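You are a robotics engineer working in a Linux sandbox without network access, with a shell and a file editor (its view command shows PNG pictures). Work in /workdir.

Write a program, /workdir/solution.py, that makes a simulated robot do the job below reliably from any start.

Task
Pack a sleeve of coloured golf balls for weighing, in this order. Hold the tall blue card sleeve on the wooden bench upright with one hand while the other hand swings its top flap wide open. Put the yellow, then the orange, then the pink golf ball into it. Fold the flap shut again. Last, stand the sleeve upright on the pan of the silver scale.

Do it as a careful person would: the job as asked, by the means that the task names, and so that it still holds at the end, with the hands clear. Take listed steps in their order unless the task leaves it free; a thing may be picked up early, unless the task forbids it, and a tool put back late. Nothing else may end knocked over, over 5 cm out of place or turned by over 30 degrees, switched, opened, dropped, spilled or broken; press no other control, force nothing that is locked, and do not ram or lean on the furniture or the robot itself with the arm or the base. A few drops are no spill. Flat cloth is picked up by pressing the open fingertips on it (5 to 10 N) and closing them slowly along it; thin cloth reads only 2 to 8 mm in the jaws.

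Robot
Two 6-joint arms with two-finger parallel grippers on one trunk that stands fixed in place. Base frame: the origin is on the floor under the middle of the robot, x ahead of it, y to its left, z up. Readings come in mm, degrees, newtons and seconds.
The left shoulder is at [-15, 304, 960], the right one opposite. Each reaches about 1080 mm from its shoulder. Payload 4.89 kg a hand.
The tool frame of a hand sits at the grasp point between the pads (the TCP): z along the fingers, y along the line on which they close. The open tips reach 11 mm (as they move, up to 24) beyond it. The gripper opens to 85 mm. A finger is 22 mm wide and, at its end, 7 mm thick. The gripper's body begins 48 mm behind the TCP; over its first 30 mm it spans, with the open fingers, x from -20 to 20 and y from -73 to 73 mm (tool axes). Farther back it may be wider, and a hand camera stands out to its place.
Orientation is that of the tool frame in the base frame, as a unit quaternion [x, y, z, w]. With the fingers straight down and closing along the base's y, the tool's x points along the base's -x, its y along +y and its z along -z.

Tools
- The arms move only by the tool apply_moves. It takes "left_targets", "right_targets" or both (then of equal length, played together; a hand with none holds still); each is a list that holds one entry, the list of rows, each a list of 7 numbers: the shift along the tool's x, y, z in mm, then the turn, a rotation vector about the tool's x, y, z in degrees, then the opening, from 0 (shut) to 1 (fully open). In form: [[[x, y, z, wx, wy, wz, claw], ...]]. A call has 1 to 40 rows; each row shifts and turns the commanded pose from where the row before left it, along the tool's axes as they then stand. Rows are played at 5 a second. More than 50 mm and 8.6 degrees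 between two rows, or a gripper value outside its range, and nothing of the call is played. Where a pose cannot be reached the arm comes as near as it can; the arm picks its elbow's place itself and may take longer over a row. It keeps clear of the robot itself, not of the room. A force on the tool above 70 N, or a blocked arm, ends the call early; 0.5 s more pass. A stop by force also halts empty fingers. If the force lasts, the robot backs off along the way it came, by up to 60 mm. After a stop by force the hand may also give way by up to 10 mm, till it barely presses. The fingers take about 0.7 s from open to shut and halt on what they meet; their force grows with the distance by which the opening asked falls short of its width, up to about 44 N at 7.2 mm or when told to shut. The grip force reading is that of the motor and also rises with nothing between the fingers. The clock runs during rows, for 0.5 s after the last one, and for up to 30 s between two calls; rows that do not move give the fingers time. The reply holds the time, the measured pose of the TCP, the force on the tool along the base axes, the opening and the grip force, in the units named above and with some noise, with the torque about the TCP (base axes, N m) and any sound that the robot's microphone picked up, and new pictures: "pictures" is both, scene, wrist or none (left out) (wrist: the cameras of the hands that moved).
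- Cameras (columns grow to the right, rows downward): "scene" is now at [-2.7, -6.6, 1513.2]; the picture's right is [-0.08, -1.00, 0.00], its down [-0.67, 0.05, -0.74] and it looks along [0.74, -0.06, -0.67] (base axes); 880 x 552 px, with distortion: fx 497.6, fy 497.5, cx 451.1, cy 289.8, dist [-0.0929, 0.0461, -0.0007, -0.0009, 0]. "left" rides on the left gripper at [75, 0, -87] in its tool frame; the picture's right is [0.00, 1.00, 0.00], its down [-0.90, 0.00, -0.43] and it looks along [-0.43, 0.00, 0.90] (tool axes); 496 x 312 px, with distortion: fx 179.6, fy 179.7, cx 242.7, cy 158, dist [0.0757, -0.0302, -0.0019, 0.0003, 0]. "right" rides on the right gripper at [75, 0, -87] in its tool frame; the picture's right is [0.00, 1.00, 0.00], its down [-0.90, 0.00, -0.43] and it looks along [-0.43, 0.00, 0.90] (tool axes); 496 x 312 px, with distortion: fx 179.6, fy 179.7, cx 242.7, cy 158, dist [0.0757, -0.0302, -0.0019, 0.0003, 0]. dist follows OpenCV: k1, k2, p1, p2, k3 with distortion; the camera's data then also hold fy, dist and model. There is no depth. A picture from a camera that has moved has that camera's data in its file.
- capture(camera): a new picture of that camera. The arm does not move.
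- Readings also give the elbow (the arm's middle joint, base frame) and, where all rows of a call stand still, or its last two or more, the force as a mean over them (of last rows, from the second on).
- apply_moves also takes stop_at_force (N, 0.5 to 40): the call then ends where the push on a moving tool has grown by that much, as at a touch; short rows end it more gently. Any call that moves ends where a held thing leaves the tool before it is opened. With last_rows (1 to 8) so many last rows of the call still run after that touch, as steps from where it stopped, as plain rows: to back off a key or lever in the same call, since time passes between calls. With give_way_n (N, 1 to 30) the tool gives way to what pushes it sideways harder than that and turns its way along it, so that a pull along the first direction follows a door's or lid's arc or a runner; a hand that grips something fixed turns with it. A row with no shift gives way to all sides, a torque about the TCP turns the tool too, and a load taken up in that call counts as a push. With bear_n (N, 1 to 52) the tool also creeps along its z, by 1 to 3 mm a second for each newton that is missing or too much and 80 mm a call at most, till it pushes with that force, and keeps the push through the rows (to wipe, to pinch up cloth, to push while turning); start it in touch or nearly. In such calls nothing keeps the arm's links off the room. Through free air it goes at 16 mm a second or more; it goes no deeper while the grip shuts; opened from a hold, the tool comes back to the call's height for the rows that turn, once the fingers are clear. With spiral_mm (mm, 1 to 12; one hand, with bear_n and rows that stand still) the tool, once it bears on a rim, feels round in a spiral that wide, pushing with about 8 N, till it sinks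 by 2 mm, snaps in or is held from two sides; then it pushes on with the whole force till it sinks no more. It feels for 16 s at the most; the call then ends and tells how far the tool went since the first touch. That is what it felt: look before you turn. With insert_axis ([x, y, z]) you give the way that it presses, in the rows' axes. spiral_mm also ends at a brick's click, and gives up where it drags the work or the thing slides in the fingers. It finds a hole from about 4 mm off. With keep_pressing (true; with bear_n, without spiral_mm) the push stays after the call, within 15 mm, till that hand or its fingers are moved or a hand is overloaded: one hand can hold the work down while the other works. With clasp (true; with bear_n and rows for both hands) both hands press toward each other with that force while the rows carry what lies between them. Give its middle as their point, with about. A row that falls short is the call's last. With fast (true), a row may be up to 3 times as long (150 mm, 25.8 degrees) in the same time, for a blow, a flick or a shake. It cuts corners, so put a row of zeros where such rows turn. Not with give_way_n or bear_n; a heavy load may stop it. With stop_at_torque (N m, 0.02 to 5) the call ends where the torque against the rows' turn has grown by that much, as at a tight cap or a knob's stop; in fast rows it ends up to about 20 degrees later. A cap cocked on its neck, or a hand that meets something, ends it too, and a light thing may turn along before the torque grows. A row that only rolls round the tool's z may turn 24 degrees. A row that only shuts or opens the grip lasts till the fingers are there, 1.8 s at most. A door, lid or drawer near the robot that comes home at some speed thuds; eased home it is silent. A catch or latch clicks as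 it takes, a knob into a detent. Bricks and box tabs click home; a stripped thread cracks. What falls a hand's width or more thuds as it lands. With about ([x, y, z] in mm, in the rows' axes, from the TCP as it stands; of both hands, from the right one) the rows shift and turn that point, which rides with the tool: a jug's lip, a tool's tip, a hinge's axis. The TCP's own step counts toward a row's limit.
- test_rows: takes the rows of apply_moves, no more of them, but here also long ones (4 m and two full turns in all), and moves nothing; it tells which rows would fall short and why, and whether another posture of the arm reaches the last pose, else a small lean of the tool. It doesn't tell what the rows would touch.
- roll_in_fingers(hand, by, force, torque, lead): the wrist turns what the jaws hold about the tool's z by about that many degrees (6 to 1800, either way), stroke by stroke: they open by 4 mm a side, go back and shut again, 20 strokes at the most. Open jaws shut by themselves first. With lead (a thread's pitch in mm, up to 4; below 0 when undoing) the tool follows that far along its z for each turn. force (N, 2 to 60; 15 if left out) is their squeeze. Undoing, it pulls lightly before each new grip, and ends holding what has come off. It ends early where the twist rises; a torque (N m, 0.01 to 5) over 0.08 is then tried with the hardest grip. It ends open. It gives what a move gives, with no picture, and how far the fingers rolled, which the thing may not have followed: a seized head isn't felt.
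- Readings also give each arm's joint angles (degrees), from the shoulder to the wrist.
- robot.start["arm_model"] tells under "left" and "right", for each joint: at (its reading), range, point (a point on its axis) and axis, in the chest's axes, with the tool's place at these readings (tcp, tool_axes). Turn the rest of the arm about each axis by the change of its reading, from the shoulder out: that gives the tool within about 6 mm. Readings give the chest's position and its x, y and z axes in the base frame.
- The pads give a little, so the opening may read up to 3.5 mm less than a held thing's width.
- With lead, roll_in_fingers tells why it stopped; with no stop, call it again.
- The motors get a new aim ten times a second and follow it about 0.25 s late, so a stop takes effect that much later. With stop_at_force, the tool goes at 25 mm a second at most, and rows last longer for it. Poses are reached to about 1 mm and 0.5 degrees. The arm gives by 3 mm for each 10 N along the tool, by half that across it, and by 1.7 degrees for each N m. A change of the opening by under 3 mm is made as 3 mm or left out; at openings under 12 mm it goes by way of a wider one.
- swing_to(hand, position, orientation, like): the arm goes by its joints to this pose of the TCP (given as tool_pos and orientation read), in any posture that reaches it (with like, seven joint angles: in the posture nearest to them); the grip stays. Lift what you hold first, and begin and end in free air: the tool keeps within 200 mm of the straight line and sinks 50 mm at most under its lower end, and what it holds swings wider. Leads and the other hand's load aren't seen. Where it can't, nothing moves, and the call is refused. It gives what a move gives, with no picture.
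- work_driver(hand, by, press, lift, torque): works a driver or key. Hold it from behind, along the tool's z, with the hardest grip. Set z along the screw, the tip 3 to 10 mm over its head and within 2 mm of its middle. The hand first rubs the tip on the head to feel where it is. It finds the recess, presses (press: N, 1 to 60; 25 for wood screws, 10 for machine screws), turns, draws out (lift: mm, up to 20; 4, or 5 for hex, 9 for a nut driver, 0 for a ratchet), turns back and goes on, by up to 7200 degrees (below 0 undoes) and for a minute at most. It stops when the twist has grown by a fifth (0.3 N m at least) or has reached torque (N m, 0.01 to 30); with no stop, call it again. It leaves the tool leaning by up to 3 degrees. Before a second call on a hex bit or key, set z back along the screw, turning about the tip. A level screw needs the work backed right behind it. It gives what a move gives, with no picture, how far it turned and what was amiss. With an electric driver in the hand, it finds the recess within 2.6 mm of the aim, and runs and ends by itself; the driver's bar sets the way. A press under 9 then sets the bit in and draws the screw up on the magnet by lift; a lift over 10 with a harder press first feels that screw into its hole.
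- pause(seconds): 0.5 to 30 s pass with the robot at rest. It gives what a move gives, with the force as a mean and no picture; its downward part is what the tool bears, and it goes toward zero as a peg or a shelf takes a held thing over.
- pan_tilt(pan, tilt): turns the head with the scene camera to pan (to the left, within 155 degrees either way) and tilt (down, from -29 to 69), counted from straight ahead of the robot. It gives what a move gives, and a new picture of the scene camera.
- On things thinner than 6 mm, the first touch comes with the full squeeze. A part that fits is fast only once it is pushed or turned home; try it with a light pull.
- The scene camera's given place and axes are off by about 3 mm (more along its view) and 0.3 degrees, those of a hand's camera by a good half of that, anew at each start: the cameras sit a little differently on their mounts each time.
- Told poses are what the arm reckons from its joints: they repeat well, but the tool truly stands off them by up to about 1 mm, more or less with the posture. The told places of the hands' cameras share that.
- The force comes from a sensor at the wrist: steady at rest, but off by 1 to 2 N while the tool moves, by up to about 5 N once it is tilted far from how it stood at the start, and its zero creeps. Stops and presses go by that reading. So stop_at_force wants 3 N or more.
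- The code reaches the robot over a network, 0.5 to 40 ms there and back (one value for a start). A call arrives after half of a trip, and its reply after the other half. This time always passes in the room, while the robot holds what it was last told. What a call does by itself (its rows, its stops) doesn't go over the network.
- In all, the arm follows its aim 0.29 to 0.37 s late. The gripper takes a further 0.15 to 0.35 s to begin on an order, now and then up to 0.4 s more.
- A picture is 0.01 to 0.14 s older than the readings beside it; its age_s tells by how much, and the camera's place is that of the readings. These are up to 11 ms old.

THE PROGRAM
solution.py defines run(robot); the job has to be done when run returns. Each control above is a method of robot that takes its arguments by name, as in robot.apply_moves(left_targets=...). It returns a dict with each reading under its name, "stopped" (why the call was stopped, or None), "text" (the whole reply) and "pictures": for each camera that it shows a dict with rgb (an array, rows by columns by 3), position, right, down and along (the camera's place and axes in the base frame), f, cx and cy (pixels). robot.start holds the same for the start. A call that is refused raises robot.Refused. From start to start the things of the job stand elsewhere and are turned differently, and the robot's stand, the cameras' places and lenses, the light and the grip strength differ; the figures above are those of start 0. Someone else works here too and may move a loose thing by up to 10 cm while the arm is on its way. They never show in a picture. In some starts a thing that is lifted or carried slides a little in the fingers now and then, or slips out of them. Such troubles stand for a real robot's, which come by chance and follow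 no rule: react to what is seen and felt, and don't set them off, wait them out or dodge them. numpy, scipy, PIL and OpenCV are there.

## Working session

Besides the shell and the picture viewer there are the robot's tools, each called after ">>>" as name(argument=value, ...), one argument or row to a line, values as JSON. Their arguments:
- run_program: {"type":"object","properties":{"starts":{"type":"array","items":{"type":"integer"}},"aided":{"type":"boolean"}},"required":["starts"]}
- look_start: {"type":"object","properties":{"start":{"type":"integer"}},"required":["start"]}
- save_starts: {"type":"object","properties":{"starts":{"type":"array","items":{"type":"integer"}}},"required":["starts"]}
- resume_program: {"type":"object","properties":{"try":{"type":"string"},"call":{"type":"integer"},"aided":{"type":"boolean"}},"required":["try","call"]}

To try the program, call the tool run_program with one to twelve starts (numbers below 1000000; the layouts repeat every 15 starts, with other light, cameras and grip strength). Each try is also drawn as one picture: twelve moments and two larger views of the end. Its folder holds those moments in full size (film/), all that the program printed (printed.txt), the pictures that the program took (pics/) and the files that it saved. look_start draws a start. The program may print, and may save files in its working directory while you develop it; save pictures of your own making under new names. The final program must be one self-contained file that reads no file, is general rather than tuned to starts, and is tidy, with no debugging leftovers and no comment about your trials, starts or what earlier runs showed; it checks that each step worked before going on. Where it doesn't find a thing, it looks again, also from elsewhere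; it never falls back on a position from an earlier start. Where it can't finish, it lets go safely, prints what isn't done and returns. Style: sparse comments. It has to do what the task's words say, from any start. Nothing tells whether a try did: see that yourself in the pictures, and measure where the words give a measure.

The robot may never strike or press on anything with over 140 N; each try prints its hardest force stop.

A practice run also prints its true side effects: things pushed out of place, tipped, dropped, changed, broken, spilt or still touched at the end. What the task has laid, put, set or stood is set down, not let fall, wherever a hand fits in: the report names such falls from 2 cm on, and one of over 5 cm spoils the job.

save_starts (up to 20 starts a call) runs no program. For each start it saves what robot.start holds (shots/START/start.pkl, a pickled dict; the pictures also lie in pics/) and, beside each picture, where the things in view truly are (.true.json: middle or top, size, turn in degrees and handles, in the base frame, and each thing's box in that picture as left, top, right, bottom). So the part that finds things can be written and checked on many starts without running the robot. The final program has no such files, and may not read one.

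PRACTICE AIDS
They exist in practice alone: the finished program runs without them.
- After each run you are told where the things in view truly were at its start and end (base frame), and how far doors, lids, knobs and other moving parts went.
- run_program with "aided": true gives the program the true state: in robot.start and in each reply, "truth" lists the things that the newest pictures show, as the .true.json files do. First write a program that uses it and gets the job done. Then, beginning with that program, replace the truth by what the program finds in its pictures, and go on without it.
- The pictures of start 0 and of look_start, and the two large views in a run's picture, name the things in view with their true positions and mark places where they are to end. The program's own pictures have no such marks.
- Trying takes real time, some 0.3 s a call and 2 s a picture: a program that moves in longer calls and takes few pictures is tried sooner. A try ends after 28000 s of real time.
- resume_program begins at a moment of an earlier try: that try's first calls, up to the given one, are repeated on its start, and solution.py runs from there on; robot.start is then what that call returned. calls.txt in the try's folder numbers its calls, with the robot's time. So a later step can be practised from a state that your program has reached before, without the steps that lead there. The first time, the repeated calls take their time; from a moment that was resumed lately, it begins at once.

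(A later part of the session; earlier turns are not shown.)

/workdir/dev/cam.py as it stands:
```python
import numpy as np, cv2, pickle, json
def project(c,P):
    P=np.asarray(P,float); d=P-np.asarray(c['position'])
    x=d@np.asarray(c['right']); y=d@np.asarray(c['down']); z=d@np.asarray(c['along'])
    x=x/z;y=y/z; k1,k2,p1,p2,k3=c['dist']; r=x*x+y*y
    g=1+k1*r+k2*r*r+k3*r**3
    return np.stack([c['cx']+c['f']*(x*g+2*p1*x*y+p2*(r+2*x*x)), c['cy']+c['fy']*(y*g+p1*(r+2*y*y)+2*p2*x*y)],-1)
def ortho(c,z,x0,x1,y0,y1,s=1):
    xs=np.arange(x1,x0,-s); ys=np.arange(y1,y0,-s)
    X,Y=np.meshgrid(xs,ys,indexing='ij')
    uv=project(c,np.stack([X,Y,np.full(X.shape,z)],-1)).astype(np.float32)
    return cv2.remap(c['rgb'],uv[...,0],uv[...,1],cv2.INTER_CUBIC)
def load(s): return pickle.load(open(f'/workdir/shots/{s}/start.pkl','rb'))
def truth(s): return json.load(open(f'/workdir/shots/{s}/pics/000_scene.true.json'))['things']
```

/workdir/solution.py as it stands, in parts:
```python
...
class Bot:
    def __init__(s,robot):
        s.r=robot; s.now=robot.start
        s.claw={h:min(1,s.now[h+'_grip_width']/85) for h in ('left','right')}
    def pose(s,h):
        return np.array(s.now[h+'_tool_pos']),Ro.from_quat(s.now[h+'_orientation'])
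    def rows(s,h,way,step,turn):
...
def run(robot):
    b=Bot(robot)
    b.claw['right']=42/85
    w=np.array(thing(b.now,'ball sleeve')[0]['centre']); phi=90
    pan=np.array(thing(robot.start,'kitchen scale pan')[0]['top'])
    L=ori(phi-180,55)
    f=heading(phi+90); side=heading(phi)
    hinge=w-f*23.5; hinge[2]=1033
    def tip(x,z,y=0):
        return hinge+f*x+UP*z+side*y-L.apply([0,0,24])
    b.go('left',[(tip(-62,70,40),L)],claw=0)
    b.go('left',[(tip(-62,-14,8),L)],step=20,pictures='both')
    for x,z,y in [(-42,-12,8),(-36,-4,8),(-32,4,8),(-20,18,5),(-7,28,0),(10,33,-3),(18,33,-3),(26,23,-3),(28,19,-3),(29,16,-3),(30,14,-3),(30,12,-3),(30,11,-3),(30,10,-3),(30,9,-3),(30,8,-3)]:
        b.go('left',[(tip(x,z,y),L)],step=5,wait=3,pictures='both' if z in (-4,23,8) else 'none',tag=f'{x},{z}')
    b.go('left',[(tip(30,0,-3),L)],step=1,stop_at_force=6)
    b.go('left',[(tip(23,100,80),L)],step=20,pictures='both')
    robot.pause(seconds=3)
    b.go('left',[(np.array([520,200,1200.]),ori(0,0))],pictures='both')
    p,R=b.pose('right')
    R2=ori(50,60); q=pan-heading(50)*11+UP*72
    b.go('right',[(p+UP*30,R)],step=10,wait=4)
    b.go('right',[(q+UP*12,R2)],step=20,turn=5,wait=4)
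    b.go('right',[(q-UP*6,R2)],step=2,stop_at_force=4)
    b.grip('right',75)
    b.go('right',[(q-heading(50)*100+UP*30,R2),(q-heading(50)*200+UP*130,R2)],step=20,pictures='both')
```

```bash
cd /workdir; cat > dev/vision.py <<'E'
"""Pack three golf balls into a card sleeve and stand it on the scale.

The right hand holds the sleeve from the side; the left works the flap and brings the balls.
Lengths are in mm and angles in degrees, in the base frame.
"""
from dataclasses import dataclass, replace

import cv2
import numpy as np
from scipy.optimize import minimize
from scipy.spatial.transform import Rotation

UP = np.array([0.0, 0.0, 1.0])
BENCH_Z = 900.0
WOOD = np.array([200.0, 180.0, 150.0])
HALF, HEIGHT, FLAP, TAB = 23.5, 133.0, 46.0, 12.0
BALL_R = 21.35
BALL_COLOURS = {"yellow": (46, 78, 0.45), "orange": (12, 37, 0.56), "pink": (310, 352, 0.27)}
SCALE_SIZE, SCALE_HEIGHT, PAN_OFFSET = (220.0, 170.0), 18.0, 18.0


def heading(angle):
    return np.array([np.cos(np.radians(angle)), np.sin(np.radians(angle)), 0.0])


def wrap(angle):
    return (angle + 180.0) % 360.0 - 180.0


def ramp(value, low, high):
    return np.clip((value - low) / (high - low), 0.0, 1.0)


# ---------------------------------------------------------------- seeing

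class View:
    """An undistorted picture, colour-balanced on the bench, with its camera."""

    def __init__(self, picture):
        self.eye = np.array(picture["position"], float)
        self.axes = np.array([picture["right"], picture["down"], picture["along"]], float)
        self.focal = np.array([picture["f"], picture.get("fy", picture["f"])], float)
        self.middle = np.array([picture["cx"], picture["cy"]], float)
        lens = np.diag([*self.focal, 1.0])
        lens[:2, 2] = self.middle
        dist = np.array(picture.get("dist", np.zeros(5)), float)
        self.rgb = cv2.undistort(np.ascontiguousarray(picture["rgb"]), lens, dist).astype(np.float32)
        bench = self.sample(self.rgb, plane_grid((520, 950), (-700, 500), BENCH_Z, 10)).reshape(-1, 3)
        bench = bench[(bench.sum(1) > 150) & (bench[:, 0] > bench[:, 2])]
        if len(bench) > 50:
            bright = bench[bench.sum(1) >= np.median(bench.sum(1))]
            self.rgb *= (WOOD / np.median(bright, 0)).astype(np.float32)
        self.hsv = cv2.cvtColor(cv2.GaussianBlur(self.rgb, (0, 0), 0.7) / 255, cv2.COLOR_RGB2HSV)
        red, blue, peak = self.rgb[..., 0], self.rgb[..., 2], self.rgb.max(2)
        tint = (blue - red) / (blue + red + 20)
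        self.blue = ramp(tint, 0.06, 0.22)
        self.dark = ramp(-peak, -55, -30)
        self.white = ramp(tint, -0.125, -0.09) * (1 - self.blue) * ramp(peak, 95, 125)

    def project(self, points):
        local = (np.asarray(points, float) - self.eye) @ self.axes.T
        return local[..., :2] / np.maximum(local[..., 2:], 1.0) * self.focal + self.middle

    def rays(self, pixels):
        flat = (np.asarray(pixels, float) - self.middle) / self.focal
        rays = np.concatenate([flat, np.ones_like(flat[..., :1])], -1) @ self.axes
        return rays / np.linalg.norm(rays, axis=-1, keepdims=True)

    def sample(self, image, points):
        pixels = np.clip(self.project(points), -9, 9999).astype(np.float32)
        return cv2.remap(image, pixels[..., 0], pixels[..., 1], cv2.INTER_LINEAR)


def plane_grid(xs, ys, z, step):
    x, y = np.meshgrid(np.arange(*xs, step), np.arange(*ys, step), indexing="ij")
    return np.stack([x, y, np.full(x.shape, z)], -1).astype(float)


@dataclass
class Sleeve:
    """Middle of its foot, heading of its hinge line, and how far the flap is open."""
    foot: np.ndarray
    yaw: float
    flap: float = 45.0
    fit: float = 0.0

    @property
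    def front(self):
        return heading(self.yaw + 90)

    @property
    def mouth(self):
        return self.foot + UP * HEIGHT

    @property
    def hinge(self):
        return self.mouth - self.front * HALF

    def faces(self, eye):
        """The faces seen from eye, far to near, as (kind, corners)."""
        def quad(base, across, along):
            return np.array([base - across, base + across, base + across + along, base - across + along])

        line, front = heading(self.yaw), self.front
        body = []
        if eye[2] > self.mouth[2]:
            body.append(("inside", quad(self.hinge, line * HALF, front * 2 * HALF)))
        for side in range(4):
            normal, across = heading(self.yaw + 90 * (side + 1)), heading(self.yaw + 90 * side)
            base = self.foot + normal * HALF
            if (eye - base) @ normal > 0:
                body.append(("card", quad(base, across * HALF, UP * HEIGHT)))
                if side == 0:
                    body.append(("print", quad(base + UP * 8, across * 11, UP * (HEIGHT - 20))))
        cos, sin = np.cos(np.radians(self.flap)), np.sin(np.radians(self.flap))
        along, outward = front * cos + UP * sin, UP * cos - front * sin
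        outer = (eye - self.hinge) @ outward > 0
        flap = ("card" if outer else "lining", quad(self.hinge, line * HALF, along * FLAP))
        tab = [("tab", quad(self.hinge + along * (FLAP - 1), line * 21, -outward * TAB))] * (self.flap > 12)
        lid = tab + [flap] if outer else [flap] + tab
        return body + lid if eye[2] > self.mouth[2] else lid + body


class SleeveMatcher:
    """Scores how well a sleeve, drawn over a patch of a view, explains its colours."""
    KINDS = ("card", "print", "lining", "inside", "tab")

    def __init__(self, view, foot, reach=85.0, grain=0.9):
        self.view = view
        box = foot + np.array([[x, y, z] for x in (-reach, reach) for y in (-reach, reach) for z in (-8, 190)])
        pixels = view.project(box)
        self.low = np.maximum(pixels.min(0), 0).astype(int)
        high = np.minimum(pixels.max(0), view.blue.shape[::-1]).astype(int)
        self.usable = bool((high - self.low > 8).all())
        if not self.usable:
            return
        mm_per_pixel = np.linalg.norm(foot + UP * HEIGHT / 2 - view.eye) / view.focal[0]
        self.zoom = float(np.clip(round(mm_per_pixel / grain), 1, 3))
        blue, dark, white = (
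            cv2.resize(image[self.low[1]:high[1], self.low[0]:high[0]], None, fx=self.zoom, fy=self.zoom)
            for image in (view.blue, view.dark, view.white))
        card = np.maximum(2 * blue - 1, np.minimum(dark * 1.15 - 1, 0.15))
        self.gains = np.stack([
            np.zeros_like(card), card, np.maximum(card, 2.3 * white - 1), np.maximum(card, 1.6 * dark - 1),
            np.maximum(np.minimum(card, 0.5), 2 * dark - 1), 2.5 * white - 1 + 0.6 * dark])
        self.gains = self.gains.reshape(len(self.gains), -1)
        self.shape = card.shape
        self.unit = max(1, np.count_nonzero(self.draw(Sleeve(foot, 20.0))))

    def draw(self, sleeve):
        labels = np.zeros(self.shape, np.uint8)
        for kind, corners in sleeve.faces(self.view.eye):
            pixels = (self.view.project(corners) - self.low + 0.5) * self.zoom - 0.5
            pixels = np.round(np.clip(pixels, -5000, 5000) * 16).astype(np.int32)
            cv2.fillConvexPoly(labels, pixels, self.KINDS.index(kind) + 1, cv2.LINE_8, 4)
        return labels

    def score(self, sleeve):
        labels = self.draw(sleeve).ravel()
        covered = np.flatnonzero(labels)
        return float(self.gains[labels[covered], covered].sum()) / self.unit


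def sleeve_scorer(views, foot):
    matchers = [m for m in (SleeveMatcher(view, foot) for view in views) if m.usable]
    return lambda sleeve: sum(m.score(sleeve) for m in matchers) / max(1, len(matchers))


def polish_sleeve(score, sleeve, free_height=False, stride=4.0):
    def varied(step):
        lift = step[3] if free_height else 0.0
        return replace(sleeve, foot=sleeve.foot + [step[0], step[1], lift], yaw=sleeve.yaw + 2 * step[2])

    count = 4 if free_height else 3
    best = minimize(lambda step: -score(varied(step)), np.zeros(count), method="Nelder-Mead", options={
        "initial_simplex": np.vstack([np.zeros(count), np.eye(count) * stride]),
        "xatol": 0.2, "fatol": 1e-3, "maxfev": 160})
    return replace(varied(best.x), fit=-best.fun)


def fit_sleeve(views, foot, flap):
    """The best upright sleeve near foot, whichever way it is turned."""
    score = sleeve_scorer(views, foot)
    seeds = [polish_sleeve(score, Sleeve(foot, yaw, flap), stride=6.0) for yaw in (0.0, 30.0, 60.0)]
    box = max(seeds, key=lambda sleeve: sleeve.fit)
    turns = [polish_sleeve(score, replace(box, yaw=wrap(box.yaw + turn))) for turn in (0, 90, 180, 270)]
    return max(turns, key=lambda sleeve: sleeve.fit)


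def sleeve_candidates(view, xs=(450, 1000), ys=(-750, 450), z=BENCH_Z):
    """Places where a narrow blue column seems to stand, likeliest first."""
    feet = plane_grid(xs, ys, z, 6)
    across = np.cross(feet - view.eye, UP)
    across *= 46 / np.linalg.norm(across, axis=-1, keepdims=True)
    blue = view.blue * (1 - 0.5 * view.dark)
    strong = cv2.GaussianBlur(blue, (0, 0), 1.5)

    def mean(offset, heights):
        return np.mean([view.sample(strong, feet + offset + UP * height) for height in heights], 0)

    heights = np.linspace(-10, 125, 10)
    score = mean(0, heights) - 0.4 * (mean(across, heights) + mean(-across, heights) + mean(0, [-50]))
    found = []
    while len(found) < 3 and score.max() > 0.25:
        index = np.unravel_index(score.argmax(), score.shape)
        found.append(feet[index])
        score[np.linalg.norm(feet - feet[index], axis=-1) < 70] = 0
    return found


def find_sleeve(view, flap, **region):
    fits = [fit_sleeve([view], foot, flap) for foot in sleeve_candidates(view, **region)]
    fits = [sleeve for sleeve in fits if sleeve.fit > 0.55]
    return max(fits, key=lambda sleeve: sleeve.fit, default=None)


def flap_angle(views, sleeve):
    score = sleeve_scorer(views, sleeve.foot)
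    return float(max(range(0, 156, 5), key=lambda angle: score(replace(sleeve, flap=angle))))


def colour_mask(view, colour):
    low, high, saturation = BALL_COLOURS[colour]
    hue, sat, value = view.hsv.transpose(2, 0, 1)
    return ((hue > low) & (hue < high) & (sat > saturation) & (value > 0.12)).astype(np.uint8)


def fit_outline(view, outline):
    """The cone of sight round a ball: its axis, half angle and the share of the rim that is seen."""
    rays = view.rays(outline)
    rng = np.random.default_rng(0)
    trios = rays[rng.integers(0, len(rays), (200, 3))]
    axes = np.cross(trios[:, 1] - trios[:, 0], trios[:, 2] - trios[:, 0])
    axes /= np.linalg.norm(axes, axis=1, keepdims=True) + 1e-12
    axes *= np.sign(axes @ rays[0])[:, None]
    radii = np.arccos(np.clip((axes * trios[:, 0]).sum(1), -1, 1))
    beyond = (np.arccos(np.clip(axes @ rays.T, -1, 1)) - radii[:, None]) * view.focal[0]
    votes = (np.abs(beyond) < 0.9).sum(1) - 2 * (beyond > 1.8).sum(1)
    votes[radii > 0.5] = -10 ** 6
    rim = rays[np.abs(beyond[votes.argmax()]) < 1.2]
    if len(rim) < 8:
        return None
    normal = np.linalg.lstsq(rim, np.ones(len(rim)), rcond=None)[0]
    axis = normal / np.linalg.norm(normal)
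    radius = np.arccos(min(1.0, 1 / np.linalg.norm(normal))) + 0.3 / view.focal[0]
    first = np.cross(axis, view.axes[0])
    sectors = np.degrees(np.arctan2(rim @ np.cross(axis, first), rim @ first)) // 15
    return axis, radius, min(1.0, len(set(sectors)) / 24)


def find_balls(view, colour):
    """Round patches of the colour, as (centre by apparent size, share of the rim seen), roundest first."""
    mask = cv2.morphologyEx(colour_mask(view, colour), cv2.MORPH_CLOSE, np.ones((3, 3), np.uint8))
    found = []
    for contour in cv2.findContours(mask, cv2.RETR_EXTERNAL, cv2.CHAIN_APPROX_NONE)[0]:
        area = cv2.contourArea(cv2.convexHull(contour))
        cone = fit_outline(view, contour[:, 0].astype(float)) if area > 50 else None
        if cone is None:
            continue
        axis, radius, rim = cone
        disc = np.pi * (radius * view.focal[0]) ** 2 / (axis @ view.axes[2]) ** 3
        if rim > 0.4 and 0.5 < area / disc < 1.2:
            found.append((view.eye + axis * BALL_R / np.sin(radius), rim))
    return sorted(found, key=lambda ball: -ball[1])


def ball_on_bench(view, colour):
    """The centre of the ball lying on the bench or on something low; None if it is not in view."""
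    for centre, _ in find_balls(view, colour):
        ray = centre - view.eye
        if ray[2] > -30:
            continue
        stretch = (BENCH_Z + 31 - view.eye[2]) / ray[2]
        level = view.eye + ray * stretch
        if not (430 < level[0] < 1050 and abs(level[1]) < 800):
            continue
        if np.linalg.norm(ray) < 280:
            if abs(centre[2] - level[2]) < 24:
                return centre
        elif 0.8 < stretch < 1.2:
            return level
    return None


@dataclass
class Scale:
    """Middle of its top and the heading from its display to its pan."""
    top: np.ndarray
    yaw: float

    @property
    def pan(self):
        return self.top + heading(self.yaw) * PAN_OFFSET

    @property
    def corners(self):
        along, across = heading(self.yaw) * SCALE_SIZE[0] / 2, heading(self.yaw + 90) * SCALE_SIZE[1] / 2
        return np.array([self.top + i * along + j * across for i in (-1, 1) for j in (-1, 1)])


def find_scale(view):
    """Match a grey plate with a pale green display against the bench seen from above."""
    step = 4
    grid = plane_grid((400, 1100), (-650, 450), BENCH_Z + SCALE_HEIGHT, step)
    rgb = view.sample(cv2.GaussianBlur(view.rgb, (0, 0), 0.8), grid)
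    light, total = rgb.mean(2), rgb.sum(2) + 30
    warmth, green = (rgb[..., 0] - rgb[..., 2]) / total, (rgb[..., 1] - rgb[..., 0]) / total
    plate = ramp(light, 60, 80) * ramp(-light, -150, -125) * ramp(warmth, 0.0, 0.025) * ramp(-warmth, -0.13, -0.1)
    display = ramp(green, -0.008, 0.005) * ramp(light, 110, 140) * ramp(warmth, -0.02, 0.0)
    u, v = np.meshgrid(*[np.arange(-160, 161, step)] * 2, indexing="ij")
    best = (0.0, None)
    for yaw in range(-180, 180, 4):
        cos, sin = heading(yaw)[:2]
        along, across = u * cos + v * sin, v * cos - u * sin
        beyond = np.maximum(np.abs(along) - SCALE_SIZE[0] / 2, np.abs(across) - SCALE_SIZE[1] / 2)
        window = (np.abs(along + 86) < 12) & (np.abs(across) < 30)
        inside, rim = (beyond < 0) & ~window, (beyond > 0) & (beyond < 20)
        score = cv2.filter2D(plate, -1, np.float32(inside / inside.sum() - 0.6 * rim / rim.sum()))
        score += cv2.filter2D(display, -1, np.float32(0.4 * window / window.sum()))
        index = np.unravel_index(score.argmax(), score.shape)
        if score[index] > best[0]:
            best = (score[index], Scale(grid[index], float(yaw)))
    return best[1] if best[0] > 0.6 else None


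def find_bench_edge(view, y):
    """The x of the bench's front edge about y: where its light top gives way to its darker face."""
    grid = plane_grid((380, 760), (y - 200, y + 200), BENCH_Z, 2)
    light = np.percentile(view.sample(view.rgb, grid).mean(2), 60, axis=1)
    top = light > 0.86 * np.percentile(light, 85)
    runs = np.flatnonzero(np.convolve(top, np.ones(20), "valid") == 20)
    return float(grid[runs[0], 0, 0]) if len(runs) else None
E
cat > dev/tv.py <<'E'
import sys,time; sys.path.insert(0,'dev')
from cam import load,truth
from vision import *
np.set_printoptions(precision=1,suppress=True,linewidth=200)
E=[];EB=[];ES=[];ED=[]
for s in range(75):
    t0=time.time()
    v=View(load(s)['pictures']['scene']); T=truth(s); L=truth(s%15)
    sl=find_sleeve(v,45.); t1=time.time()
    if sl is None: print(s,'no sleeve')
    else:
        e=np.r_[sl.foot[:2]-T[0]['centre'][:2],wrap(sl.yaw-T[0]['yaw']),sl.fit*100]; E.append(e)
        if abs(e[2])>8 or np.abs(e[:2]).max()>12: print(s,'sleeve',e)
    pan=np.array([t for t in L if t['name']=='kitchen scale pan'][0]['top'])
    sc=find_scale(v); t2=time.time()
    if sc is None: print(s,'no scale')
    else:
        e=np.r_[sc.pan[:2]-pan[:2],sc.yaw]; ES.append(e)
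        if np.abs(e).max()>12: print(s,'scale',e)
    ed=find_bench_edge(v,pan[1]-150); ED.append([(ed or 0)-pan[0]])
    for c,y in (('yellow',198),('orange',300),('pink',403)):
        b=ball_on_bench(v,c)
        if b is None: print(s,'no',c)
        else:
            e=b[:2]-pan[:2]-[-89,y]; EB.append(e)
            if np.abs(e).max()>16: print(s,c,e)
print(t1-t0,t2-t1)
for n,e in (('sleeve',E),('scale',ES),('ball',EB),('edge',ED)): print(n,*np.percentile(e,[0,10,50,90,100],axis=0))
E
time python3 dev/tv.py
```

```text
0 sleeve [ -5.3   3.5 -11.   82.7]
1 sleeve [ 0.7 -2.7 12.6 63.8]
3 sleeve [ 4.4 -7.2 18.2 75.8]
4 sleeve [ 2.8  1.  13.2 60.3]
5 sleeve [ 2.7  1.4 10.7 71.2]
6 sleeve [ -3.    0.5 -19.2  62.2]
7 sleeve [-2.9 -0.8 14.8 59.7]
8 sleeve [ 6.8 -2.2 10.3 67.2]
11 sleeve [11.2  6.8 16.1 68.6]
13 sleeve [ -4.3   8.8 -12.7  57.5]
15 sleeve [ -2.9   0.5 -47.3  87.5]
16 sleeve [ 6.5  3.5 11.  62.2]
17 sleeve [ -0.9   0.  -12.4  57.7]
18 sleeve [ 3.2 -4.3 13.8 67.8]
19 sleeve [ 5.6 -0.5 11.4 65.3]
20 sleeve [12.   0.7 17.1 59. ]
21 sleeve [  7.9  -8.4 -16.9  63.8]
22 sleeve [ 9.   0.7 12.2 62.3]
23 sleeve [ 1.8  2.4 11.7 68.3]
28 sleeve [ 9.5  0.3 -8.6 65.9]
30 sleeve [ 0.9  2.3 -8.7 90.3]
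31 sleeve [10.  -2.6 13.1 60.3]
32 sleeve [  8.   -5.3 -10.1  63.9]
33 sleeve [14.6 -6.9 17.8 73.5]
34 sleeve [11.2 -2.  13.8 63.3]
35 sleeve [12.2 -1.4  9.5 70.5]
36 sleeve [  0.9   3.6 -15.9  70.7]
37 sleeve [ 9.6  4.1 11.1 64.3]
38 sleeve [ 9.9 -3.6 10.7 67.3]
39 no sleeve
40 sleeve [ 8.3  0.8 -8.7 69.4]
45 sleeve [ -7.1   5.7 -16.2  69.2]
46 sleeve [-0.   3.6  8.2 71.5]
48 sleeve [ 4.2  0.1 19.4 74.2]
49 sleeve [ 6.5 -4.3 13.4 68.9]
50 sleeve [14.3  2.2 12.5 65.9]
51 sleeve [  2.1   3.2 -19.4  57.8]
52 sleeve [ 2.2  2.2 16.  62. ]
53 sleeve [ 2.8  3.  15.6 66.1]
55 sleeve [ 6.5 -2.5 -8.4 70.2]
60 sleeve [ -4.4  -0.4 -13.6  82.7]
61 sleeve [ 6.  -7.1  8.9 73.7]
62 sleeve [ 0.6  0.3 -8.1 70.5]
63 sleeve [ 8.4 -1.2 19.  72.4]
64 sleeve [ 5.5  4.  14.5 60.2]
65 sleeve [ 5.8 -3.2  8.9 67.1]
66 sleeve [ 13.2  -5.3 -16.2  63.1]
67 sleeve [ 3.1  2.  16.2 61.1]
68 sleeve [ 4.9  3.5 15.2 61.1]
69 no sleeve
70 sleeve [ -2.3   3.8 -10.9  62.5]
71 sleeve [12.7 -4.4  7.4 72.1]
72 sleeve [13.2 -2.6  1.3 76.2]
72 yellow [18.6  2.6]
72 orange [17.6  4.9]
72 pink [18.1  6.2]
73 sleeve [13.  -8.7 -4.1 76.2]
0.8590013980865479 0.5097861289978027
sleeve [ -7.1  -8.7 -47.3  55.6] [ -2.9  -5.1 -13.4  60.3] [ 5.5  0.   1.9 68.3] [11.9  3.6 15.9 76.1] [14.6  8.8 19.4 90.3]
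scale [-10.  -6.   0.] [-4. -2.  0.] [2. 2. 0.] [8. 4. 0.] [10.  6.  0.]
ball [-4.8 -5.4] [ 0.7 -2.4] [7.3 2.2] [12.   6.3] [18.6  9.9]
edge [-200.] [-194.] [-190.] [-184.] [-182.]
real	1m43.785s
user	1m42.430s
sys	0m0.901s
```

```bash
cd /workdir; python3 - <<'E'
s=open('dev/vision.py').read()
s=s.replace("""        self.blue = ramp(tint, 0.06, 0.22)
""","""        self.blue = matte(self.rgb, tint > 0.15)
""")
s=s.replace("""class View:""","""def matte(rgb, core):
    \"\"\"A soft mask whose edge lies halfway between the colours inside and outside of core.\"\"\"
    core = cv2.morphologyEx(core.astype(np.uint8), cv2.MORPH_OPEN, np.ones((2, 2), np.uint8), anchor=(0, 0)) & core
    near = cv2.dilate(core, cv2.getStructuringElement(cv2.MORPH_ELLIPSE, (5, 5)))

    def colour(mask):
        weight = cv2.GaussianBlur(mask.astype(np.float32), (0, 0), 2.0)[..., None]
        return cv2.GaussianBlur(rgb * mask[..., None], (0, 0), 2.0) / (weight + 1e-4)

    inner, outer = colour(core), colour(1 - near)
    share = ((rgb - outer) * (inner - outer)).sum(2) / (((inner - outer) ** 2).sum(2) + 100)
    return np.maximum(core, near * np.clip(share, 0, 1)).astype(np.float32)


class View:""")
s=s.replace("core = cv2.morphologyEx(core.astype(np.uint8), cv2.MORPH_OPEN, np.ones((2, 2), np.uint8), anchor=(0, 0)) & core","core = cv2.medianBlur(core.astype(np.uint8), 3)")
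open('dev/vision.py','w').write(s)
E
cat > dev/ov.py <<'E'
from vision import *
def overlay(v,sl,size=300,tr=None):
    c=v.project(sl.foot+UP*80); r=105*v.focal[0]/np.linalg.norm(sl.foot+UP*80-v.eye); z=size/(2*r)
    M=np.array([[z,0,size/2-z*c[0]],[0,z,size/2-z*c[1]]])
    im=np.clip(cv2.warpAffine(v.rgb,M,(size,size),flags=cv2.INTER_CUBIC),0,255).astype(np.uint8)
    m=np.clip(cv2.warpAffine(np.dstack([v.dark,v.white,v.blue])*255,M,(size,size)),0,255).astype(np.uint8)
    for I in (im,m):
      for k,q in sl.faces(v.eye):
        if k=='print': continue
        cv2.polylines(I,[np.round((v.project(q)*z+M[:,2])*16).astype(np.int32)],True,(255,255,0),1,cv2.LINE_AA,4)
    return np.vstack([im,m])
E
cat > dev/t2.py <<'E'
import sys,time; sys.path.insert(0,'dev')
from cam import load,truth
from ov import *
np.set_printoptions(precision=1,suppress=True,linewidth=200)
O=[];E=[]
for s in range(75):
    v=View(load(s)['pictures']['scene']); T=truth(s)
    sl=find_sleeve(v,45.)
    if sl is None: print(s,'none'); sl=Sleeve(np.array([*T[0]['centre'][:2],900]),T[0]['yaw'])
    e=np.r_[sl.foot[:2]-T[0]['centre'][:2],wrap(sl.yaw-T[0]['yaw']),sl.fit*100]; E.append(e)
    if abs(e[2])>10: print(s,e)
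    if s in (15,3,6,39,48): O.append(overlay(v,sl))
print(*np.percentile(E,[0,10,50,90,100],axis=0))
cv2.imwrite('/tmp/a.png',np.hstack(O)[...,::-1])
E
python3 dev/t2.py
```

```text
0 [ 26.3 -10.1 -88.7  74.2]
1 [ -1.9  -0.1 -48.8  69.2]
[ -7.3 -10.1 -88.7  67. ] [-2.5 -5.4 -4.  69.4] [ 4.6 -0.1  0.4 77. ] [10.8  3.4  6.2 85. ] [26.3  8.8  8.9 92.9]
```

View /tmp/a.png

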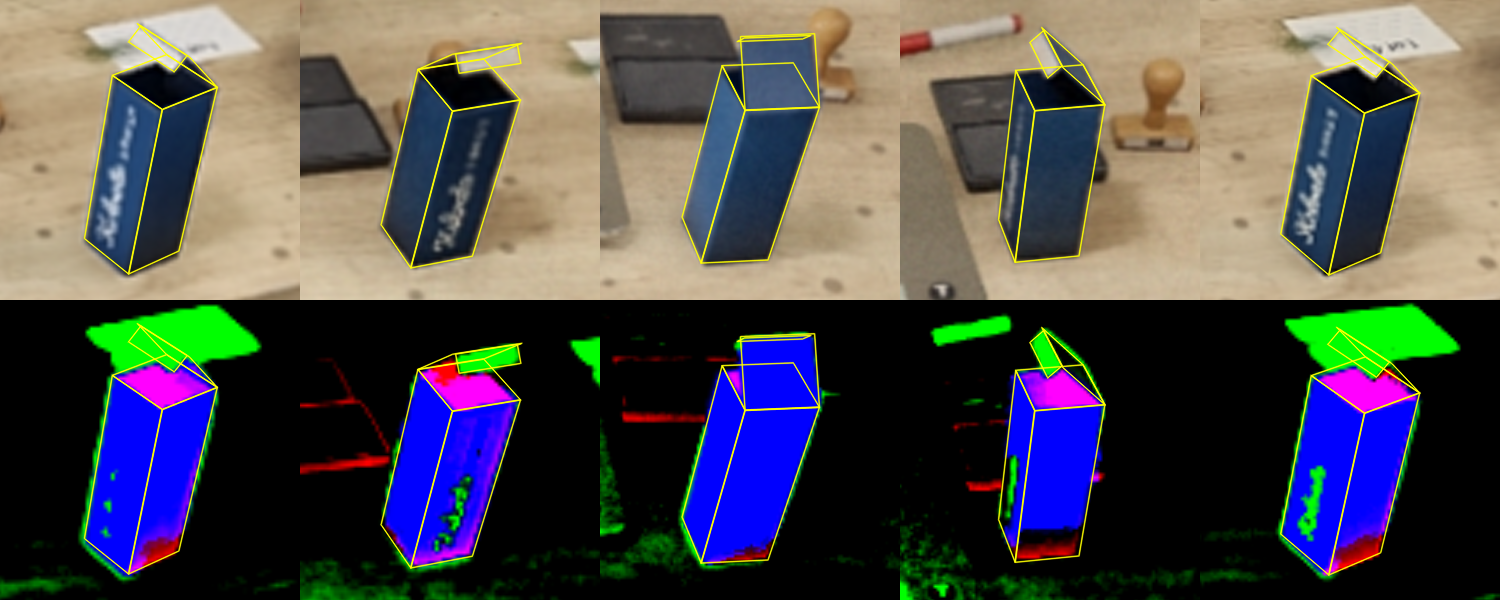

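```bash
cd /workdir; python3 - <<'E'
s=open('dev/vision.py').read()
s=s.replace("self.dark = ramp(-peak, -55, -30)","self.dark = ramp(-peak, -55, -30)\n        self.dim = ramp(-peak, -90, -60)")
s=s.replace("blue, dark, white = (","blue, dark, dim, white = (").replace("(view.blue, view.dark, view.white))","(view.blue, view.dark, view.dim, view.white))")
s=s.replace("card = np.maximum(2 * blue - 1, np.minimum(dark * 1.15 - 1, 0.15))","card = np.maximum(2 * blue - 1, 1.1 * dim - 1)")
a=s.index("def fit_sleeve"); b=s.index("def sleeve_candidates")
s=s[:a]+'''def fit_sleeve(views, foot, flap):
    """The best upright sleeve near foot, whichever way it is turned."""
    score = sleeve_scorer(views, foot)
    fits = [polish_sleeve(score, Sleeve(foot, yaw, flap), stride=7.0, tries=45) for yaw in range(-180, 180, 45)]
    for _ in range(2):
        best = max(fits, key=lambda sleeve: sleeve.fit)
        fits += [polish_sleeve(score, replace(best, yaw=wrap(best.yaw + turn))) for turn in (0, 90, 180, 270)]
    return max(fits, key=lambda sleeve: sleeve.fit)


'''+s[b:]
s=s.replace("free_height=False, stride=4.0):","free_height=False, stride=4.0, tries=120):").replace('"maxfev": 160','"maxfev": tries')
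open('dev/vision.py','w').write(s)
E
cat > dev/job.py <<'E'


# ---------------------------------------------------------------- moving

JAW_SPAN = 85.0
TIP_SHUT = 24.0
HOLD_TILT, HOLD_HEIGHT, HOLD_SHORT, HOLD_OPENING = 60.0, 73.0, 11.0, 41.5
HOLD_HEADINGS = (-22.0, 103.0)
WORK_HEADING, WEIGH_HEADING = 98.0, 60.0
BALL_DEPTH, BALL_SQUEEZE = 9.0, 34.0
PARK = {"left": np.array([400.0, 470.0, 1230.0]), "right": np.array([370.0, -520.0, 1200.0])}


class Trouble(Exception):
    """A step did not work."""


def aim(azimuth, tilt, roll=0.0):
    """Fingers leaning from straight down toward azimuth; roll 180 puts the camera on top."""
    return Rotation.from_euler("ZYZ", [azimuth, 180.0 - tilt, roll], degrees=True)


class Arm:
    def __init__(self, job, name):
        self.job, self.name = job, name
        self.opening = min(self.width, JAW_SPAN)

    def reading(self, key):
        return self.job.reply[f"{self.name}_{key}"]

    @property
    def position(self):
        return np.array(self.reading("tool_pos"), float)

    @property
    def rotation(self):
        return Rotation.from_quat(self.reading("orientation"))

    @property
    def width(self):
        return float(self.reading("grip_width"))

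    def play(self, rows, **options):
        rows = [[float(value) for value in row] + [self.opening / JAW_SPAN] for row in rows]
        for first in range(0, len(rows), 40):
            targets = {f"{self.name}_targets": [rows[first:first + 40]]}
            if self.job.note(self.job.robot.apply_moves(**targets, **options))["stopped"]:
                return False
        return True

    def travel(self, points, rotation=None, speed=200.0, turn=40.0, opening=None, **options):
        """Go through the points, turning on the first leg; False if the robot stopped early."""
        if opening is not None:
            self.opening = opening
        place, pose, rows = self.position, self.rotation, []
        for point in points:
            swing = np.zeros(3) if rotation is None else (pose.inv() * rotation).as_rotvec(degrees=True)
            count = max(1, int(np.ceil(5 * max(np.linalg.norm(point - place) / speed, np.linalg.norm(swing) / turn))))
            for _ in range(count):
                rows.append([*pose.inv().apply((point - place) / count), *swing / count])
                pose = pose * Rotation.from_rotvec(swing / count, degrees=True)
            place = point
        return self.play(rows + [np.zeros(6)] * ("stop_at_force" not in options), **options)

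    def go(self, *points, **options):
        if not self.travel(points, **options):
            raise Trouble(f"the {self.name} arm stopped: {self.job.reply['stopped']}")
        if np.linalg.norm(self.position - points[-1]) > 6:
            raise Trouble(f"the {self.name} arm fell short")

    def touch(self, point, force, speed=10.0):
        """Go toward point until something pushes back; True if something did."""
        return not self.travel([point], speed=speed, stop_at_force=force)

    def jaws(self, opening):
        self.opening = opening
        self.play([np.zeros(6)])

    def look(self):
        return self.job.look(self.name)


# ---------------------------------------------------------------- the job

class Job:
    def __init__(self, robot):
        self.robot, self.reply, self.clicked = robot, robot.start, False
        self.left, self.right = Arm(self, "left"), Arm(self, "right")
        self.sleeve = self.scale = self.spot = self.hold = None
        self.flap = 45.0
        self.todo = ["hold the sleeve", "open the flap", *(f"put in the {colour} ball" for colour in BALL_COLOURS),
                     "shut the flap", "stand the sleeve on the scale"]

    def note(self, reply):
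        self.reply = reply
        self.clicked |= "click" in reply["text"]
        return reply

    def look(self, camera):
        return View(self.robot.capture(camera=camera)["pictures"][camera])

    def search(self, finder, what, pan=-5.0):
        """Look for something with the head, turning it further if need be."""
        for turn, tilt in ((0, 42), (-25, 38), (25, 38), (0, 32)):
            view = View(self.note(self.robot.pan_tilt(pan=pan + turn, tilt=tilt))["pictures"]["scene"])
            found = finder(view)
            if found is not None:
                return found
        raise Trouble(f"the {what} is nowhere to be seen")

    def park_left(self):
        arm = self.left
        clear = np.array([*arm.position[:2], max(arm.position[2], BENCH_Z + 230)])
        if clear[2] > arm.position[2]:
            arm.go(clear)
        arm.go(PARK["left"], rotation=aim(-90, 0, 180), speed=240, opening=JAW_SPAN)

    def survey(self):
        self.park_left()
        self.scale = self.search(find_scale, "scale")
        y = self.scale.corners[:, 1].min() - 58
        self.spot = np.array([self.search(lambda view: find_bench_edge(view, y), "bench edge") + 58, y, BENCH_Z])

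    # the sleeve in the right hand

    def hold_point(self, foot, azimuth):
        return foot + UP * HOLD_HEIGHT - heading(azimuth) * HOLD_SHORT

    def holding(self):
        return 43.0 < self.right.width < 50.0 and self.right.opening == HOLD_OPENING

    def grasp_heading(self, sleeve):
        """Best the jaws take the front and back, which leaves both ways of the flap free."""
        headings = [wrap(sleeve.yaw + turn) for turn in (0, 180, 90, 270)]
        return next(azimuth for azimuth in headings if HOLD_HEADINGS[0] <= azimuth <= HOLD_HEADINGS[1])

    def grasp_sleeve(self):
        arm = self.right
        for _ in range(6):
            sleeve = self.search(lambda view: find_sleeve(view, self.flap), "sleeve")
            azimuth = self.grasp_heading(sleeve)
            arm.go(self.hold_point(sleeve.foot, azimuth) - heading(azimuth) * 130 + UP * 150,
                   rotation=aim(azimuth, HOLD_TILT), opening=JAW_SPAN)
            far = arm.look()
            seen = fit_sleeve([far], sleeve.foot, self.flap)
            arm.go(self.hold_point(seen.foot, azimuth) - heading(azimuth) * 85 + UP * 55)
            near = arm.look()
            seen = fit_sleeve([far, near], seen.foot, self.flap)
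            azimuth += wrap(4 * (seen.yaw - azimuth)) / 4
            point = self.hold_point(seen.foot, azimuth)
            arm.go(point - heading(azimuth) * 55 + UP * 20, point, rotation=aim(azimuth, HOLD_TILT), speed=80)
            arm.look()
            arm.jaws(54)
            arm.jaws(HOLD_OPENING)
            if self.holding():
                self.sleeve = replace(seen, yaw=azimuth + 90 * round(wrap(seen.yaw - azimuth) / 90))
                self.hold = azimuth
                return
        raise Trouble("could not grip the sleeve")

    def carry_sleeve(self, foot, azimuth, clearance):
        arm, start = self.right, self.sleeve.foot
        level = UP * (max(start[2], foot[2]) + clearance + HOLD_HEIGHT)
        flat = np.array([1.0, 1.0, 0.0])
        arm.go(arm.position * flat + level, speed=50)
        arm.look()
        if foot[0] < start[0] - 30:
            arm.go(self.hold_point([foot[0] + 10, start[1], 0], self.hold) * flat + level, speed=80)
        point = self.hold_point(foot, azimuth)
        arm.go(point * flat + level, rotation=aim(azimuth, HOLD_TILT), speed=80, turn=25)
        arm.look()
        arm.touch(point - UP * 12, 3.0)
        self.sleeve = replace(self.sleeve, foot=foot, yaw=wrap(self.sleeve.yaw + azimuth - self.hold))
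        self.hold = azimuth

    def release_sleeve(self):
        arm, back = self.right, -heading(self.hold)
        arm.jaws(54)
        arm.jaws(JAW_SPAN)
        point = arm.position
        arm.go(point + back * 55 + UP * 20, point + back * 130 + UP * 150, speed=120)
        self.hold = None

    def take_sleeve(self):
        for _ in range(4):
            self.grasp_sleeve()
            if abs(np.sin(np.radians(self.sleeve.yaw - self.hold))) < 0.5:
                self.carry_sleeve(self.spot, WORK_HEADING, 8)
                return
            self.carry_sleeve(self.spot, WORK_HEADING if self.hold > 20 else -15.0, 8)
            self.release_sleeve()
        raise Trouble("could not turn the sleeve")

    # the flap and the balls, with the left hand

    def left_aim(self, tilt):
        return aim(self.hold - 180, tilt, 180)

    def fingertip(self, tilt, ahead, above, aside):
        """The tool's place that puts its shut tips ahead of and above the hinge, and aside toward itself."""
        tip = self.sleeve.hinge + self.sleeve.front * ahead + UP * above + heading(self.hold) * aside
        return tip - self.left_aim(tilt).apply([0, 0, TIP_SHUT])

    def view_sleeve(self):
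        """Look at the held sleeve from the side and from above."""
        side, mouth = heading(self.hold), self.sleeve.mouth
        self.left.go(mouth + side * 130 + UP * 60, rotation=self.left_aim(45), opening=JAW_SPAN)
        views = [self.left.look()]
        self.left.go(mouth + side * 25 + UP * 85)
        return views + [self.left.look()]

    def open_flap(self):
        arm = self.left
        views = self.view_sleeve()
        self.sleeve = fit_sleeve(views, self.sleeve.foot, self.flap)
        arm.go(self.fingertip(45, 64, 60, -3), rotation=self.left_aim(45), opening=0)
        path = ((64, 15), (47, 15), (35, 18), (20, 22), (5, 24), (-5, 24), (-12, 21), (-15.5, 19.5))
        arm.go(*(self.fingertip(45, ahead, above, -3) for ahead, above in path), speed=35)
        arm.go(self.fingertip(45, 0, 40, 0), self.fingertip(45, 20, 70, 30), speed=100)
        self.flap = flap_angle(self.view_sleeve(), self.sleeve)

    def pick_ball(self, colour):
        arm = self.left
        ball = ball_on_bench(self.look("scene"), colour)
        if ball is None:
            self.park_left()
            ball = self.search(lambda view: ball_on_bench(view, colour), f"{colour} ball", pan=5.0)
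        arm.go(ball + UP * 130, rotation=aim(-90, 0, 180), opening=68)
        ball = ball_on_bench(arm.look(), colour)
        arm.go(ball + UP * 60)
        ball = ball_on_bench(arm.look(), colour)
        arm.go(ball + UP * 35)
        arm.touch(ball + UP * BALL_DEPTH, 5.0, speed=25)
        arm.look()
        arm.jaws(BALL_SQUEEZE)

    def put_ball(self, colour):
        arm, side, mouth = self.left, heading(self.hold), self.sleeve.mouth
        self.pick_ball(colour)
        arm.go(arm.position + UP * 50, speed=120)
        arm.go(mouth + side * 75 + UP * 55, rotation=self.left_aim(35), speed=150)
        seen = find_balls(arm.look(), colour)[0][0]
        offset = seen - arm.position
        arm.go(mouth + UP * 45 - offset, mouth + UP * 22 - offset, speed=60)
        arm.look()
        arm.jaws(51)
        arm.go(mouth + UP * 45 - offset)
        arm.go(mouth + side * 10 + UP * 70, opening=JAW_SPAN)
        arm.look()
        arm.go(mouth + side * 90 + UP * 80)

    def shut_flap(self):
        arm = self.left
        self.clicked = False
        arm.go(self.fingertip(55, -62, 70, 40), rotation=self.left_aim(55), opening=0)
        arm.go(self.fingertip(55, -62, -14, 8), speed=100)
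        path = ((-42, -12, 8), (-32, 4, 8), (-20, 18, 5), (-7, 29, 0), (12, 34, -3), (20, 32, -3), (28, 22, -3))
        arm.go(*(self.fingertip(55, *point) for point in path), speed=35)
        arm.touch(self.fingertip(55, 30, 4, -3), 3.0, speed=7)
        arm.go(self.fingertip(55, 24, 60, 40), speed=100)
        self.flap = flap_angle(self.view_sleeve(), self.sleeve)

    def weigh(self):
        self.park_left()
        self.scale = self.search(find_scale, "scale")
        self.carry_sleeve(self.scale.pan, WEIGH_HEADING, 12)
        self.release_sleeve()
        self.right.look()
        self.look("scene")

    def run(self):
        self.survey()
        self.take_sleeve()
        self.open_flap()
        for colour in BALL_COLOURS:
            self.put_ball(colour)
        self.shut_flap()
        self.weigh()


def run(robot):
    try:
        Job(robot).run()
    except Trouble as trouble:
        print(trouble)
E
cat > dev/debug.py <<'E'


# ======== development wrapper
import pickle as _pk, sys as _sys, time as _time
np.set_printoptions(precision=1,suppress=True,linewidth=220)
_log=open('log.txt','w')
def _p(*a): print(*a,file=_log,flush=True)
class _Spy:
    def __init__(s,r): s._r=r; s.start=r.start; s.Refused=r.Refused; s.n=0; s.truth=r.start.get('truth'); s.last=r.start; s.shots=[]
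    def __getattr__(s,name):
        def call(**kw):
            r=getattr(s._r,name)(**kw); s.n+=1
            if 'left_tool_pos' in r: s.last=r
            s.truth=r.get('truth')
            f=_sys._getframe(1); st=[]
            while f and f.f_code.co_name!='run':
                if f.f_code.co_name not in('play','travel','look','go'): st.append(f.f_code.co_name)
                f=f.f_back
            tr=''
            for t in s.truth or []:
                if t['name']=='ball sleeve': tr+=f" S{t['centre']} y{t['yaw']} t{t['tilt']}"
                if t['name']=='sleeve end flap': tr+=f" FLAP {t['now']}"
            h='left' if 'left_targets' in kw else 'right' if 'right_targets' in kw else None
            d=f"{h} {r[h+'_tool_pos']} F{r[h+'_contact_force']} w{r[h+'_grip_width']}/{r[h+'_finger_force']} j7 {r[h+'_joint angles'][6]}" if h else f"{name} {kw}"
            extra=[l for l in r.get('text','').split('\n') if not l.startswith(('left_','right_','left joints','right joints','chest','head','t:'))] if name!='capture' else ''
            _p(s.n,r.get('t'),'<'.join(st),d,extra or '',tr)
            for c,p in (r.get('pictures') or {}).items():
                q=dict(p); q['rgb']=cv2.imencode('.png',p['rgb'])[1]
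                s.shots.append(dict(n=s.n,cam=c,pic=q,truth=s.truth,where=st,state={k:v for k,v in s.last.items() if k not in('pictures','truth','text','arm_model')}))
            return r
        return call
def _wrap(name):
    f=globals()[name]
    def g(*a,**k):
        r=f(*a,**k); _p('     ',name,[x for x in a if isinstance(x,str)],'->',r); return r
    globals()[name]=g
for _n in ('fit_sleeve','flap_angle','ball_on_bench','find_scale','find_bench_edge','ball_in_jaws','ball_inside','foot_in_jaws','find_fallen_sleeve'):
    if _n in globals(): _wrap(_n)
_run=run
def run(robot):
    spy=_Spy(robot)
    try: _run(spy)
    finally: _pk.dump(spy.shots,open('shots.pkl','wb'))
E
cat > dev/build.sh <<'E'
#!/bin/sh
cd /workdir
if [ "$1" = final ]; then cat dev/vision.py dev/job.py > solution.py; else cat dev/vision.py dev/job.py dev/debug.py > solution.py; fi
python3 -m py_compile solution.py
E
chmod +x dev/build.sh; dev/build.sh; sed -i 's/for s in range(75)/for s in range(32)/; s/in (15,3,6,39,48)/in (15,3)/' dev/t2.py; time python3 dev/t2.py
```

```text
0 [  2.6  -1.1 -54.6  82.1]
[ -5.6  -8.4 -54.6  71. ] [-3.9 -3.9 -3.8 74.9] [ 3.1 -0.7  0.6 79.6] [ 9.6  2.1  5.4 86.4] [10.9  8.8  6.  94.6]
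real	0m43.341s
user	0m42.709s
sys	0m0.563s
```

>>> run_program(
  starts=[0,11],
  aided=true,
)

```text
start 0: the program crashed; ended at 59 s after 40 calls; force stops 0; side effects: sleeve is still touched; ball yellow is still touched; picture: runs/009_start0/film.png
truly, at the start (base frame, mm): ball sleeve middle [642.0, -273.0, 966.0], turned -82.0 degrees; sleeve end flap middle [638.0, -273.0, 1052.0], turned to 44.8 degrees (shut 0.0, open 150.0); golf ball middle [669.0, 78.0, 935.0], turned -100.0 degrees; golf ball middle [669.0, 180.0, 935.0], turned -110.0 degrees; golf ball middle [669.0, 283.0, 935.0], turned -79.0 degrees; kitchen scale pan top [758.0, -120.0, 918.0], turned -90.0 degrees; golf ball middle [720.0, 129.0, 935.0], turned -107.0 degrees
truly, at the end (base frame, mm): ball sleeve middle [623.0, -270.0, 967.0], turned -80.0 degrees; sleeve end flap middle [577.0, -276.0, 1048.0], turned to 149.3 degrees (shut 0.0, open 150.0); golf ball middle [616.0, -206.0, 1080.0], turned -96.0 degrees; golf ball middle [669.0, 180.0, 935.0], turned -110.0 degrees; golf ball middle [669.0, 283.0, 935.0], turned -79.0 degrees; kitchen scale pan top [758.0, -120.0, 918.0], turned -90.0 degrees; kitchen scale tare button middle [654.0, -175.0, 919.0], slid to -0.0 (shut 0.0, open 2.0); kitchen scale middle [740.0, -120.0, 909.0], turned -90.0 degrees; ink pad middle [845.0, -275.0, 908.0], turned -90.0 degrees; rubber stamp middle [820.0, -380.0, 939.0], turned -99.0 degrees; golf ball middle [771.0, 78.0, 935.0], turned -112.0 degrees; marker pen middle [980.0, -250.0, 909.0], turned 102.0 degrees; label printer power button middle [940.0, -49.0, 983.0], slid to -0.0 (shut 0.0, open 2.0); golf ball middle [720.0, 129.0, 935.0], turned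 -107.0 degrees; right test bench drawer middle [765.0, -604.0, 777.0], slid to 0.0 (shut 0.0, open 415.0); index card middle [880.0, -600.0, 900.0], turned 90.0 degrees
truly, parts that move: sleeve end flap turns from 0 (shut) to 150 (open) degrees: 44.8 at the start, 44.5 to 149.3 on the way, 149.3 at the end; sphere case hook turns from 0 (shut) to 60 (open) degrees: 0 at the start, 0 to 0 on the way, 0 at the end; sphere case lid turns from 0 (shut) to 110 (open) degrees: -0 at the start, -0 to -0 on the way, -0 at the end; tester lever turns from 0 (shut) to 55 (open) degrees: -0 at the start, -0 to -0 on the way, -0 at the end; kitchen scale tare button slides from 0 (shut) to 2 (open) mm: -0 at the start, -0 to -0 on the way, -0 at the end; right test bench drawer slides from 0 (shut) to 415 (open) mm: 0 at the start, 0 to 0 on the way, 0 at the end; label printer power button slides from 0 (shut) to 2 (open) mm: -0 at the start, -0 to -0 on the way, -0 at the end; left test bench drawer slides from 0 (shut) to 415 (open) mm: 0 at the start, 0 to 0 on the way, 0 at the end
Traceback (most recent call last):
  File "solution.py", line 675, in run
    try: _run(spy)
         ~~~~^^^^^
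  File "solution.py", line 631, in run
    Job(robot).run()
    ~~~~~~~~~~~~~~^^
  File "solution.py", line 624, in run
    self.put_ball(colour)
    ~~~~~~~~~~~~~^^^^^^^^
  File "solution.py", line 590, in put_ball
    seen = find_balls(arm.look(), colour)[0][0]
           ~~~~~~~~~~~~~~~~~~~~~~~~~~~~~~^^^
IndexError: list index out of range

start 11: the program ran to its end; ended at 63 s after 41 calls; force stops 0; side effects: sleeve is still touched; sleeve flap is still touched; ball yellow is still touched; picture: runs/009_start11/film.png
truly, at the start (base frame, mm): ball sleeve middle [600.0, -491.0, 966.0], turned -19.0 degrees; sleeve end flap middle [599.0, -495.0, 1052.0], turned to 44.8 degrees (shut 0.0, open 150.0); golf ball middle [669.0, 28.0, 935.0], turned -100.0 degrees; golf ball middle [669.0, 130.0, 935.0], turned -110.0 degrees; golf ball middle [669.0, 233.0, 935.0], turned -79.0 degrees; kitchen scale pan top [758.0, -170.0, 918.0], turned -90.0 degrees; golf ball middle [720.0, 79.0, 935.0], turned -107.0 degrees
truly, at the end (base frame, mm): ball sleeve middle [632.0, -314.0, 966.0], turned 98.0 degrees; sleeve end flap middle [679.0, -307.0, 1047.0], turned to 150.0 degrees (shut 0.0, open 150.0); golf ball middle [634.0, -319.0, 1051.0], turned -96.0 degrees; golf ball middle [669.0, 130.0, 935.0], turned -110.0 degrees; golf ball middle [669.0, 233.0, 935.0], turned -79.0 degrees; kitchen scale pan top [758.0, -170.0, 918.0], turned -90.0 degrees; kitchen scale tare button middle [654.0, -225.0, 919.0], slid to -0.0 (shut 0.0, open 2.0); kitchen scale middle [740.0, -170.0, 909.0], turned -90.0 degrees; ink pad middle [845.0, -325.0, 908.0], turned -90.0 degrees; rubber stamp middle [820.0, -430.0, 939.0], turned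 -99.0 degrees; marker pen middle [980.0, -300.0, 909.0], turned 102.0 degrees; golf ball middle [771.0, 28.0, 935.0], turned -112.0 degrees; label printer power button middle [941.0, -99.0, 983.0], slid to -0.0 (shut 0.0, open 2.0); right test bench drawer middle [765.0, -654.0, 777.0], slid to 0.0 (shut 0.0, open 415.0); golf ball middle [720.0, 79.0, 935.0], turned -107.0 degrees; index card middle [880.0, -650.0, 900.0], turned 90.0 degrees
truly, parts that move: sleeve end flap turns from 0 (shut) to 150 (open) degrees: 44.8 at the start, 44 to 150 on the way, 150 at the end; sphere case hook turns from 0 (shut) to 60 (open) degrees: 0 at the start, 0 to 0 on the way, 0 at the end; tester lever turns from 0 (shut) to 55 (open) degrees: -0 at the start, -0 to -0 on the way, -0 at the end; sphere case lid turns from 0 (shut) to 110 (open) degrees: -0 at the start, -0 to -0 on the way, -0 at the end; kitchen scale tare button slides from 0 (shut) to 2 (open) mm: -0 at the start, -0 to -0 on the way, -0 at the end; right test bench drawer slides from 0 (shut) to 415 (open) mm: 0 at the start, 0 to 0 on the way, 0 at the end; label printer power button slides from 0 (shut) to 2 (open) mm: -0 at the start, -0 to -0 on the way, -0 at the end; left test bench drawer slides from 0 (shut) to 415 (open) mm: 0 at the start, 0 to 0 on the way, 0 at the end
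the left arm fell short
```

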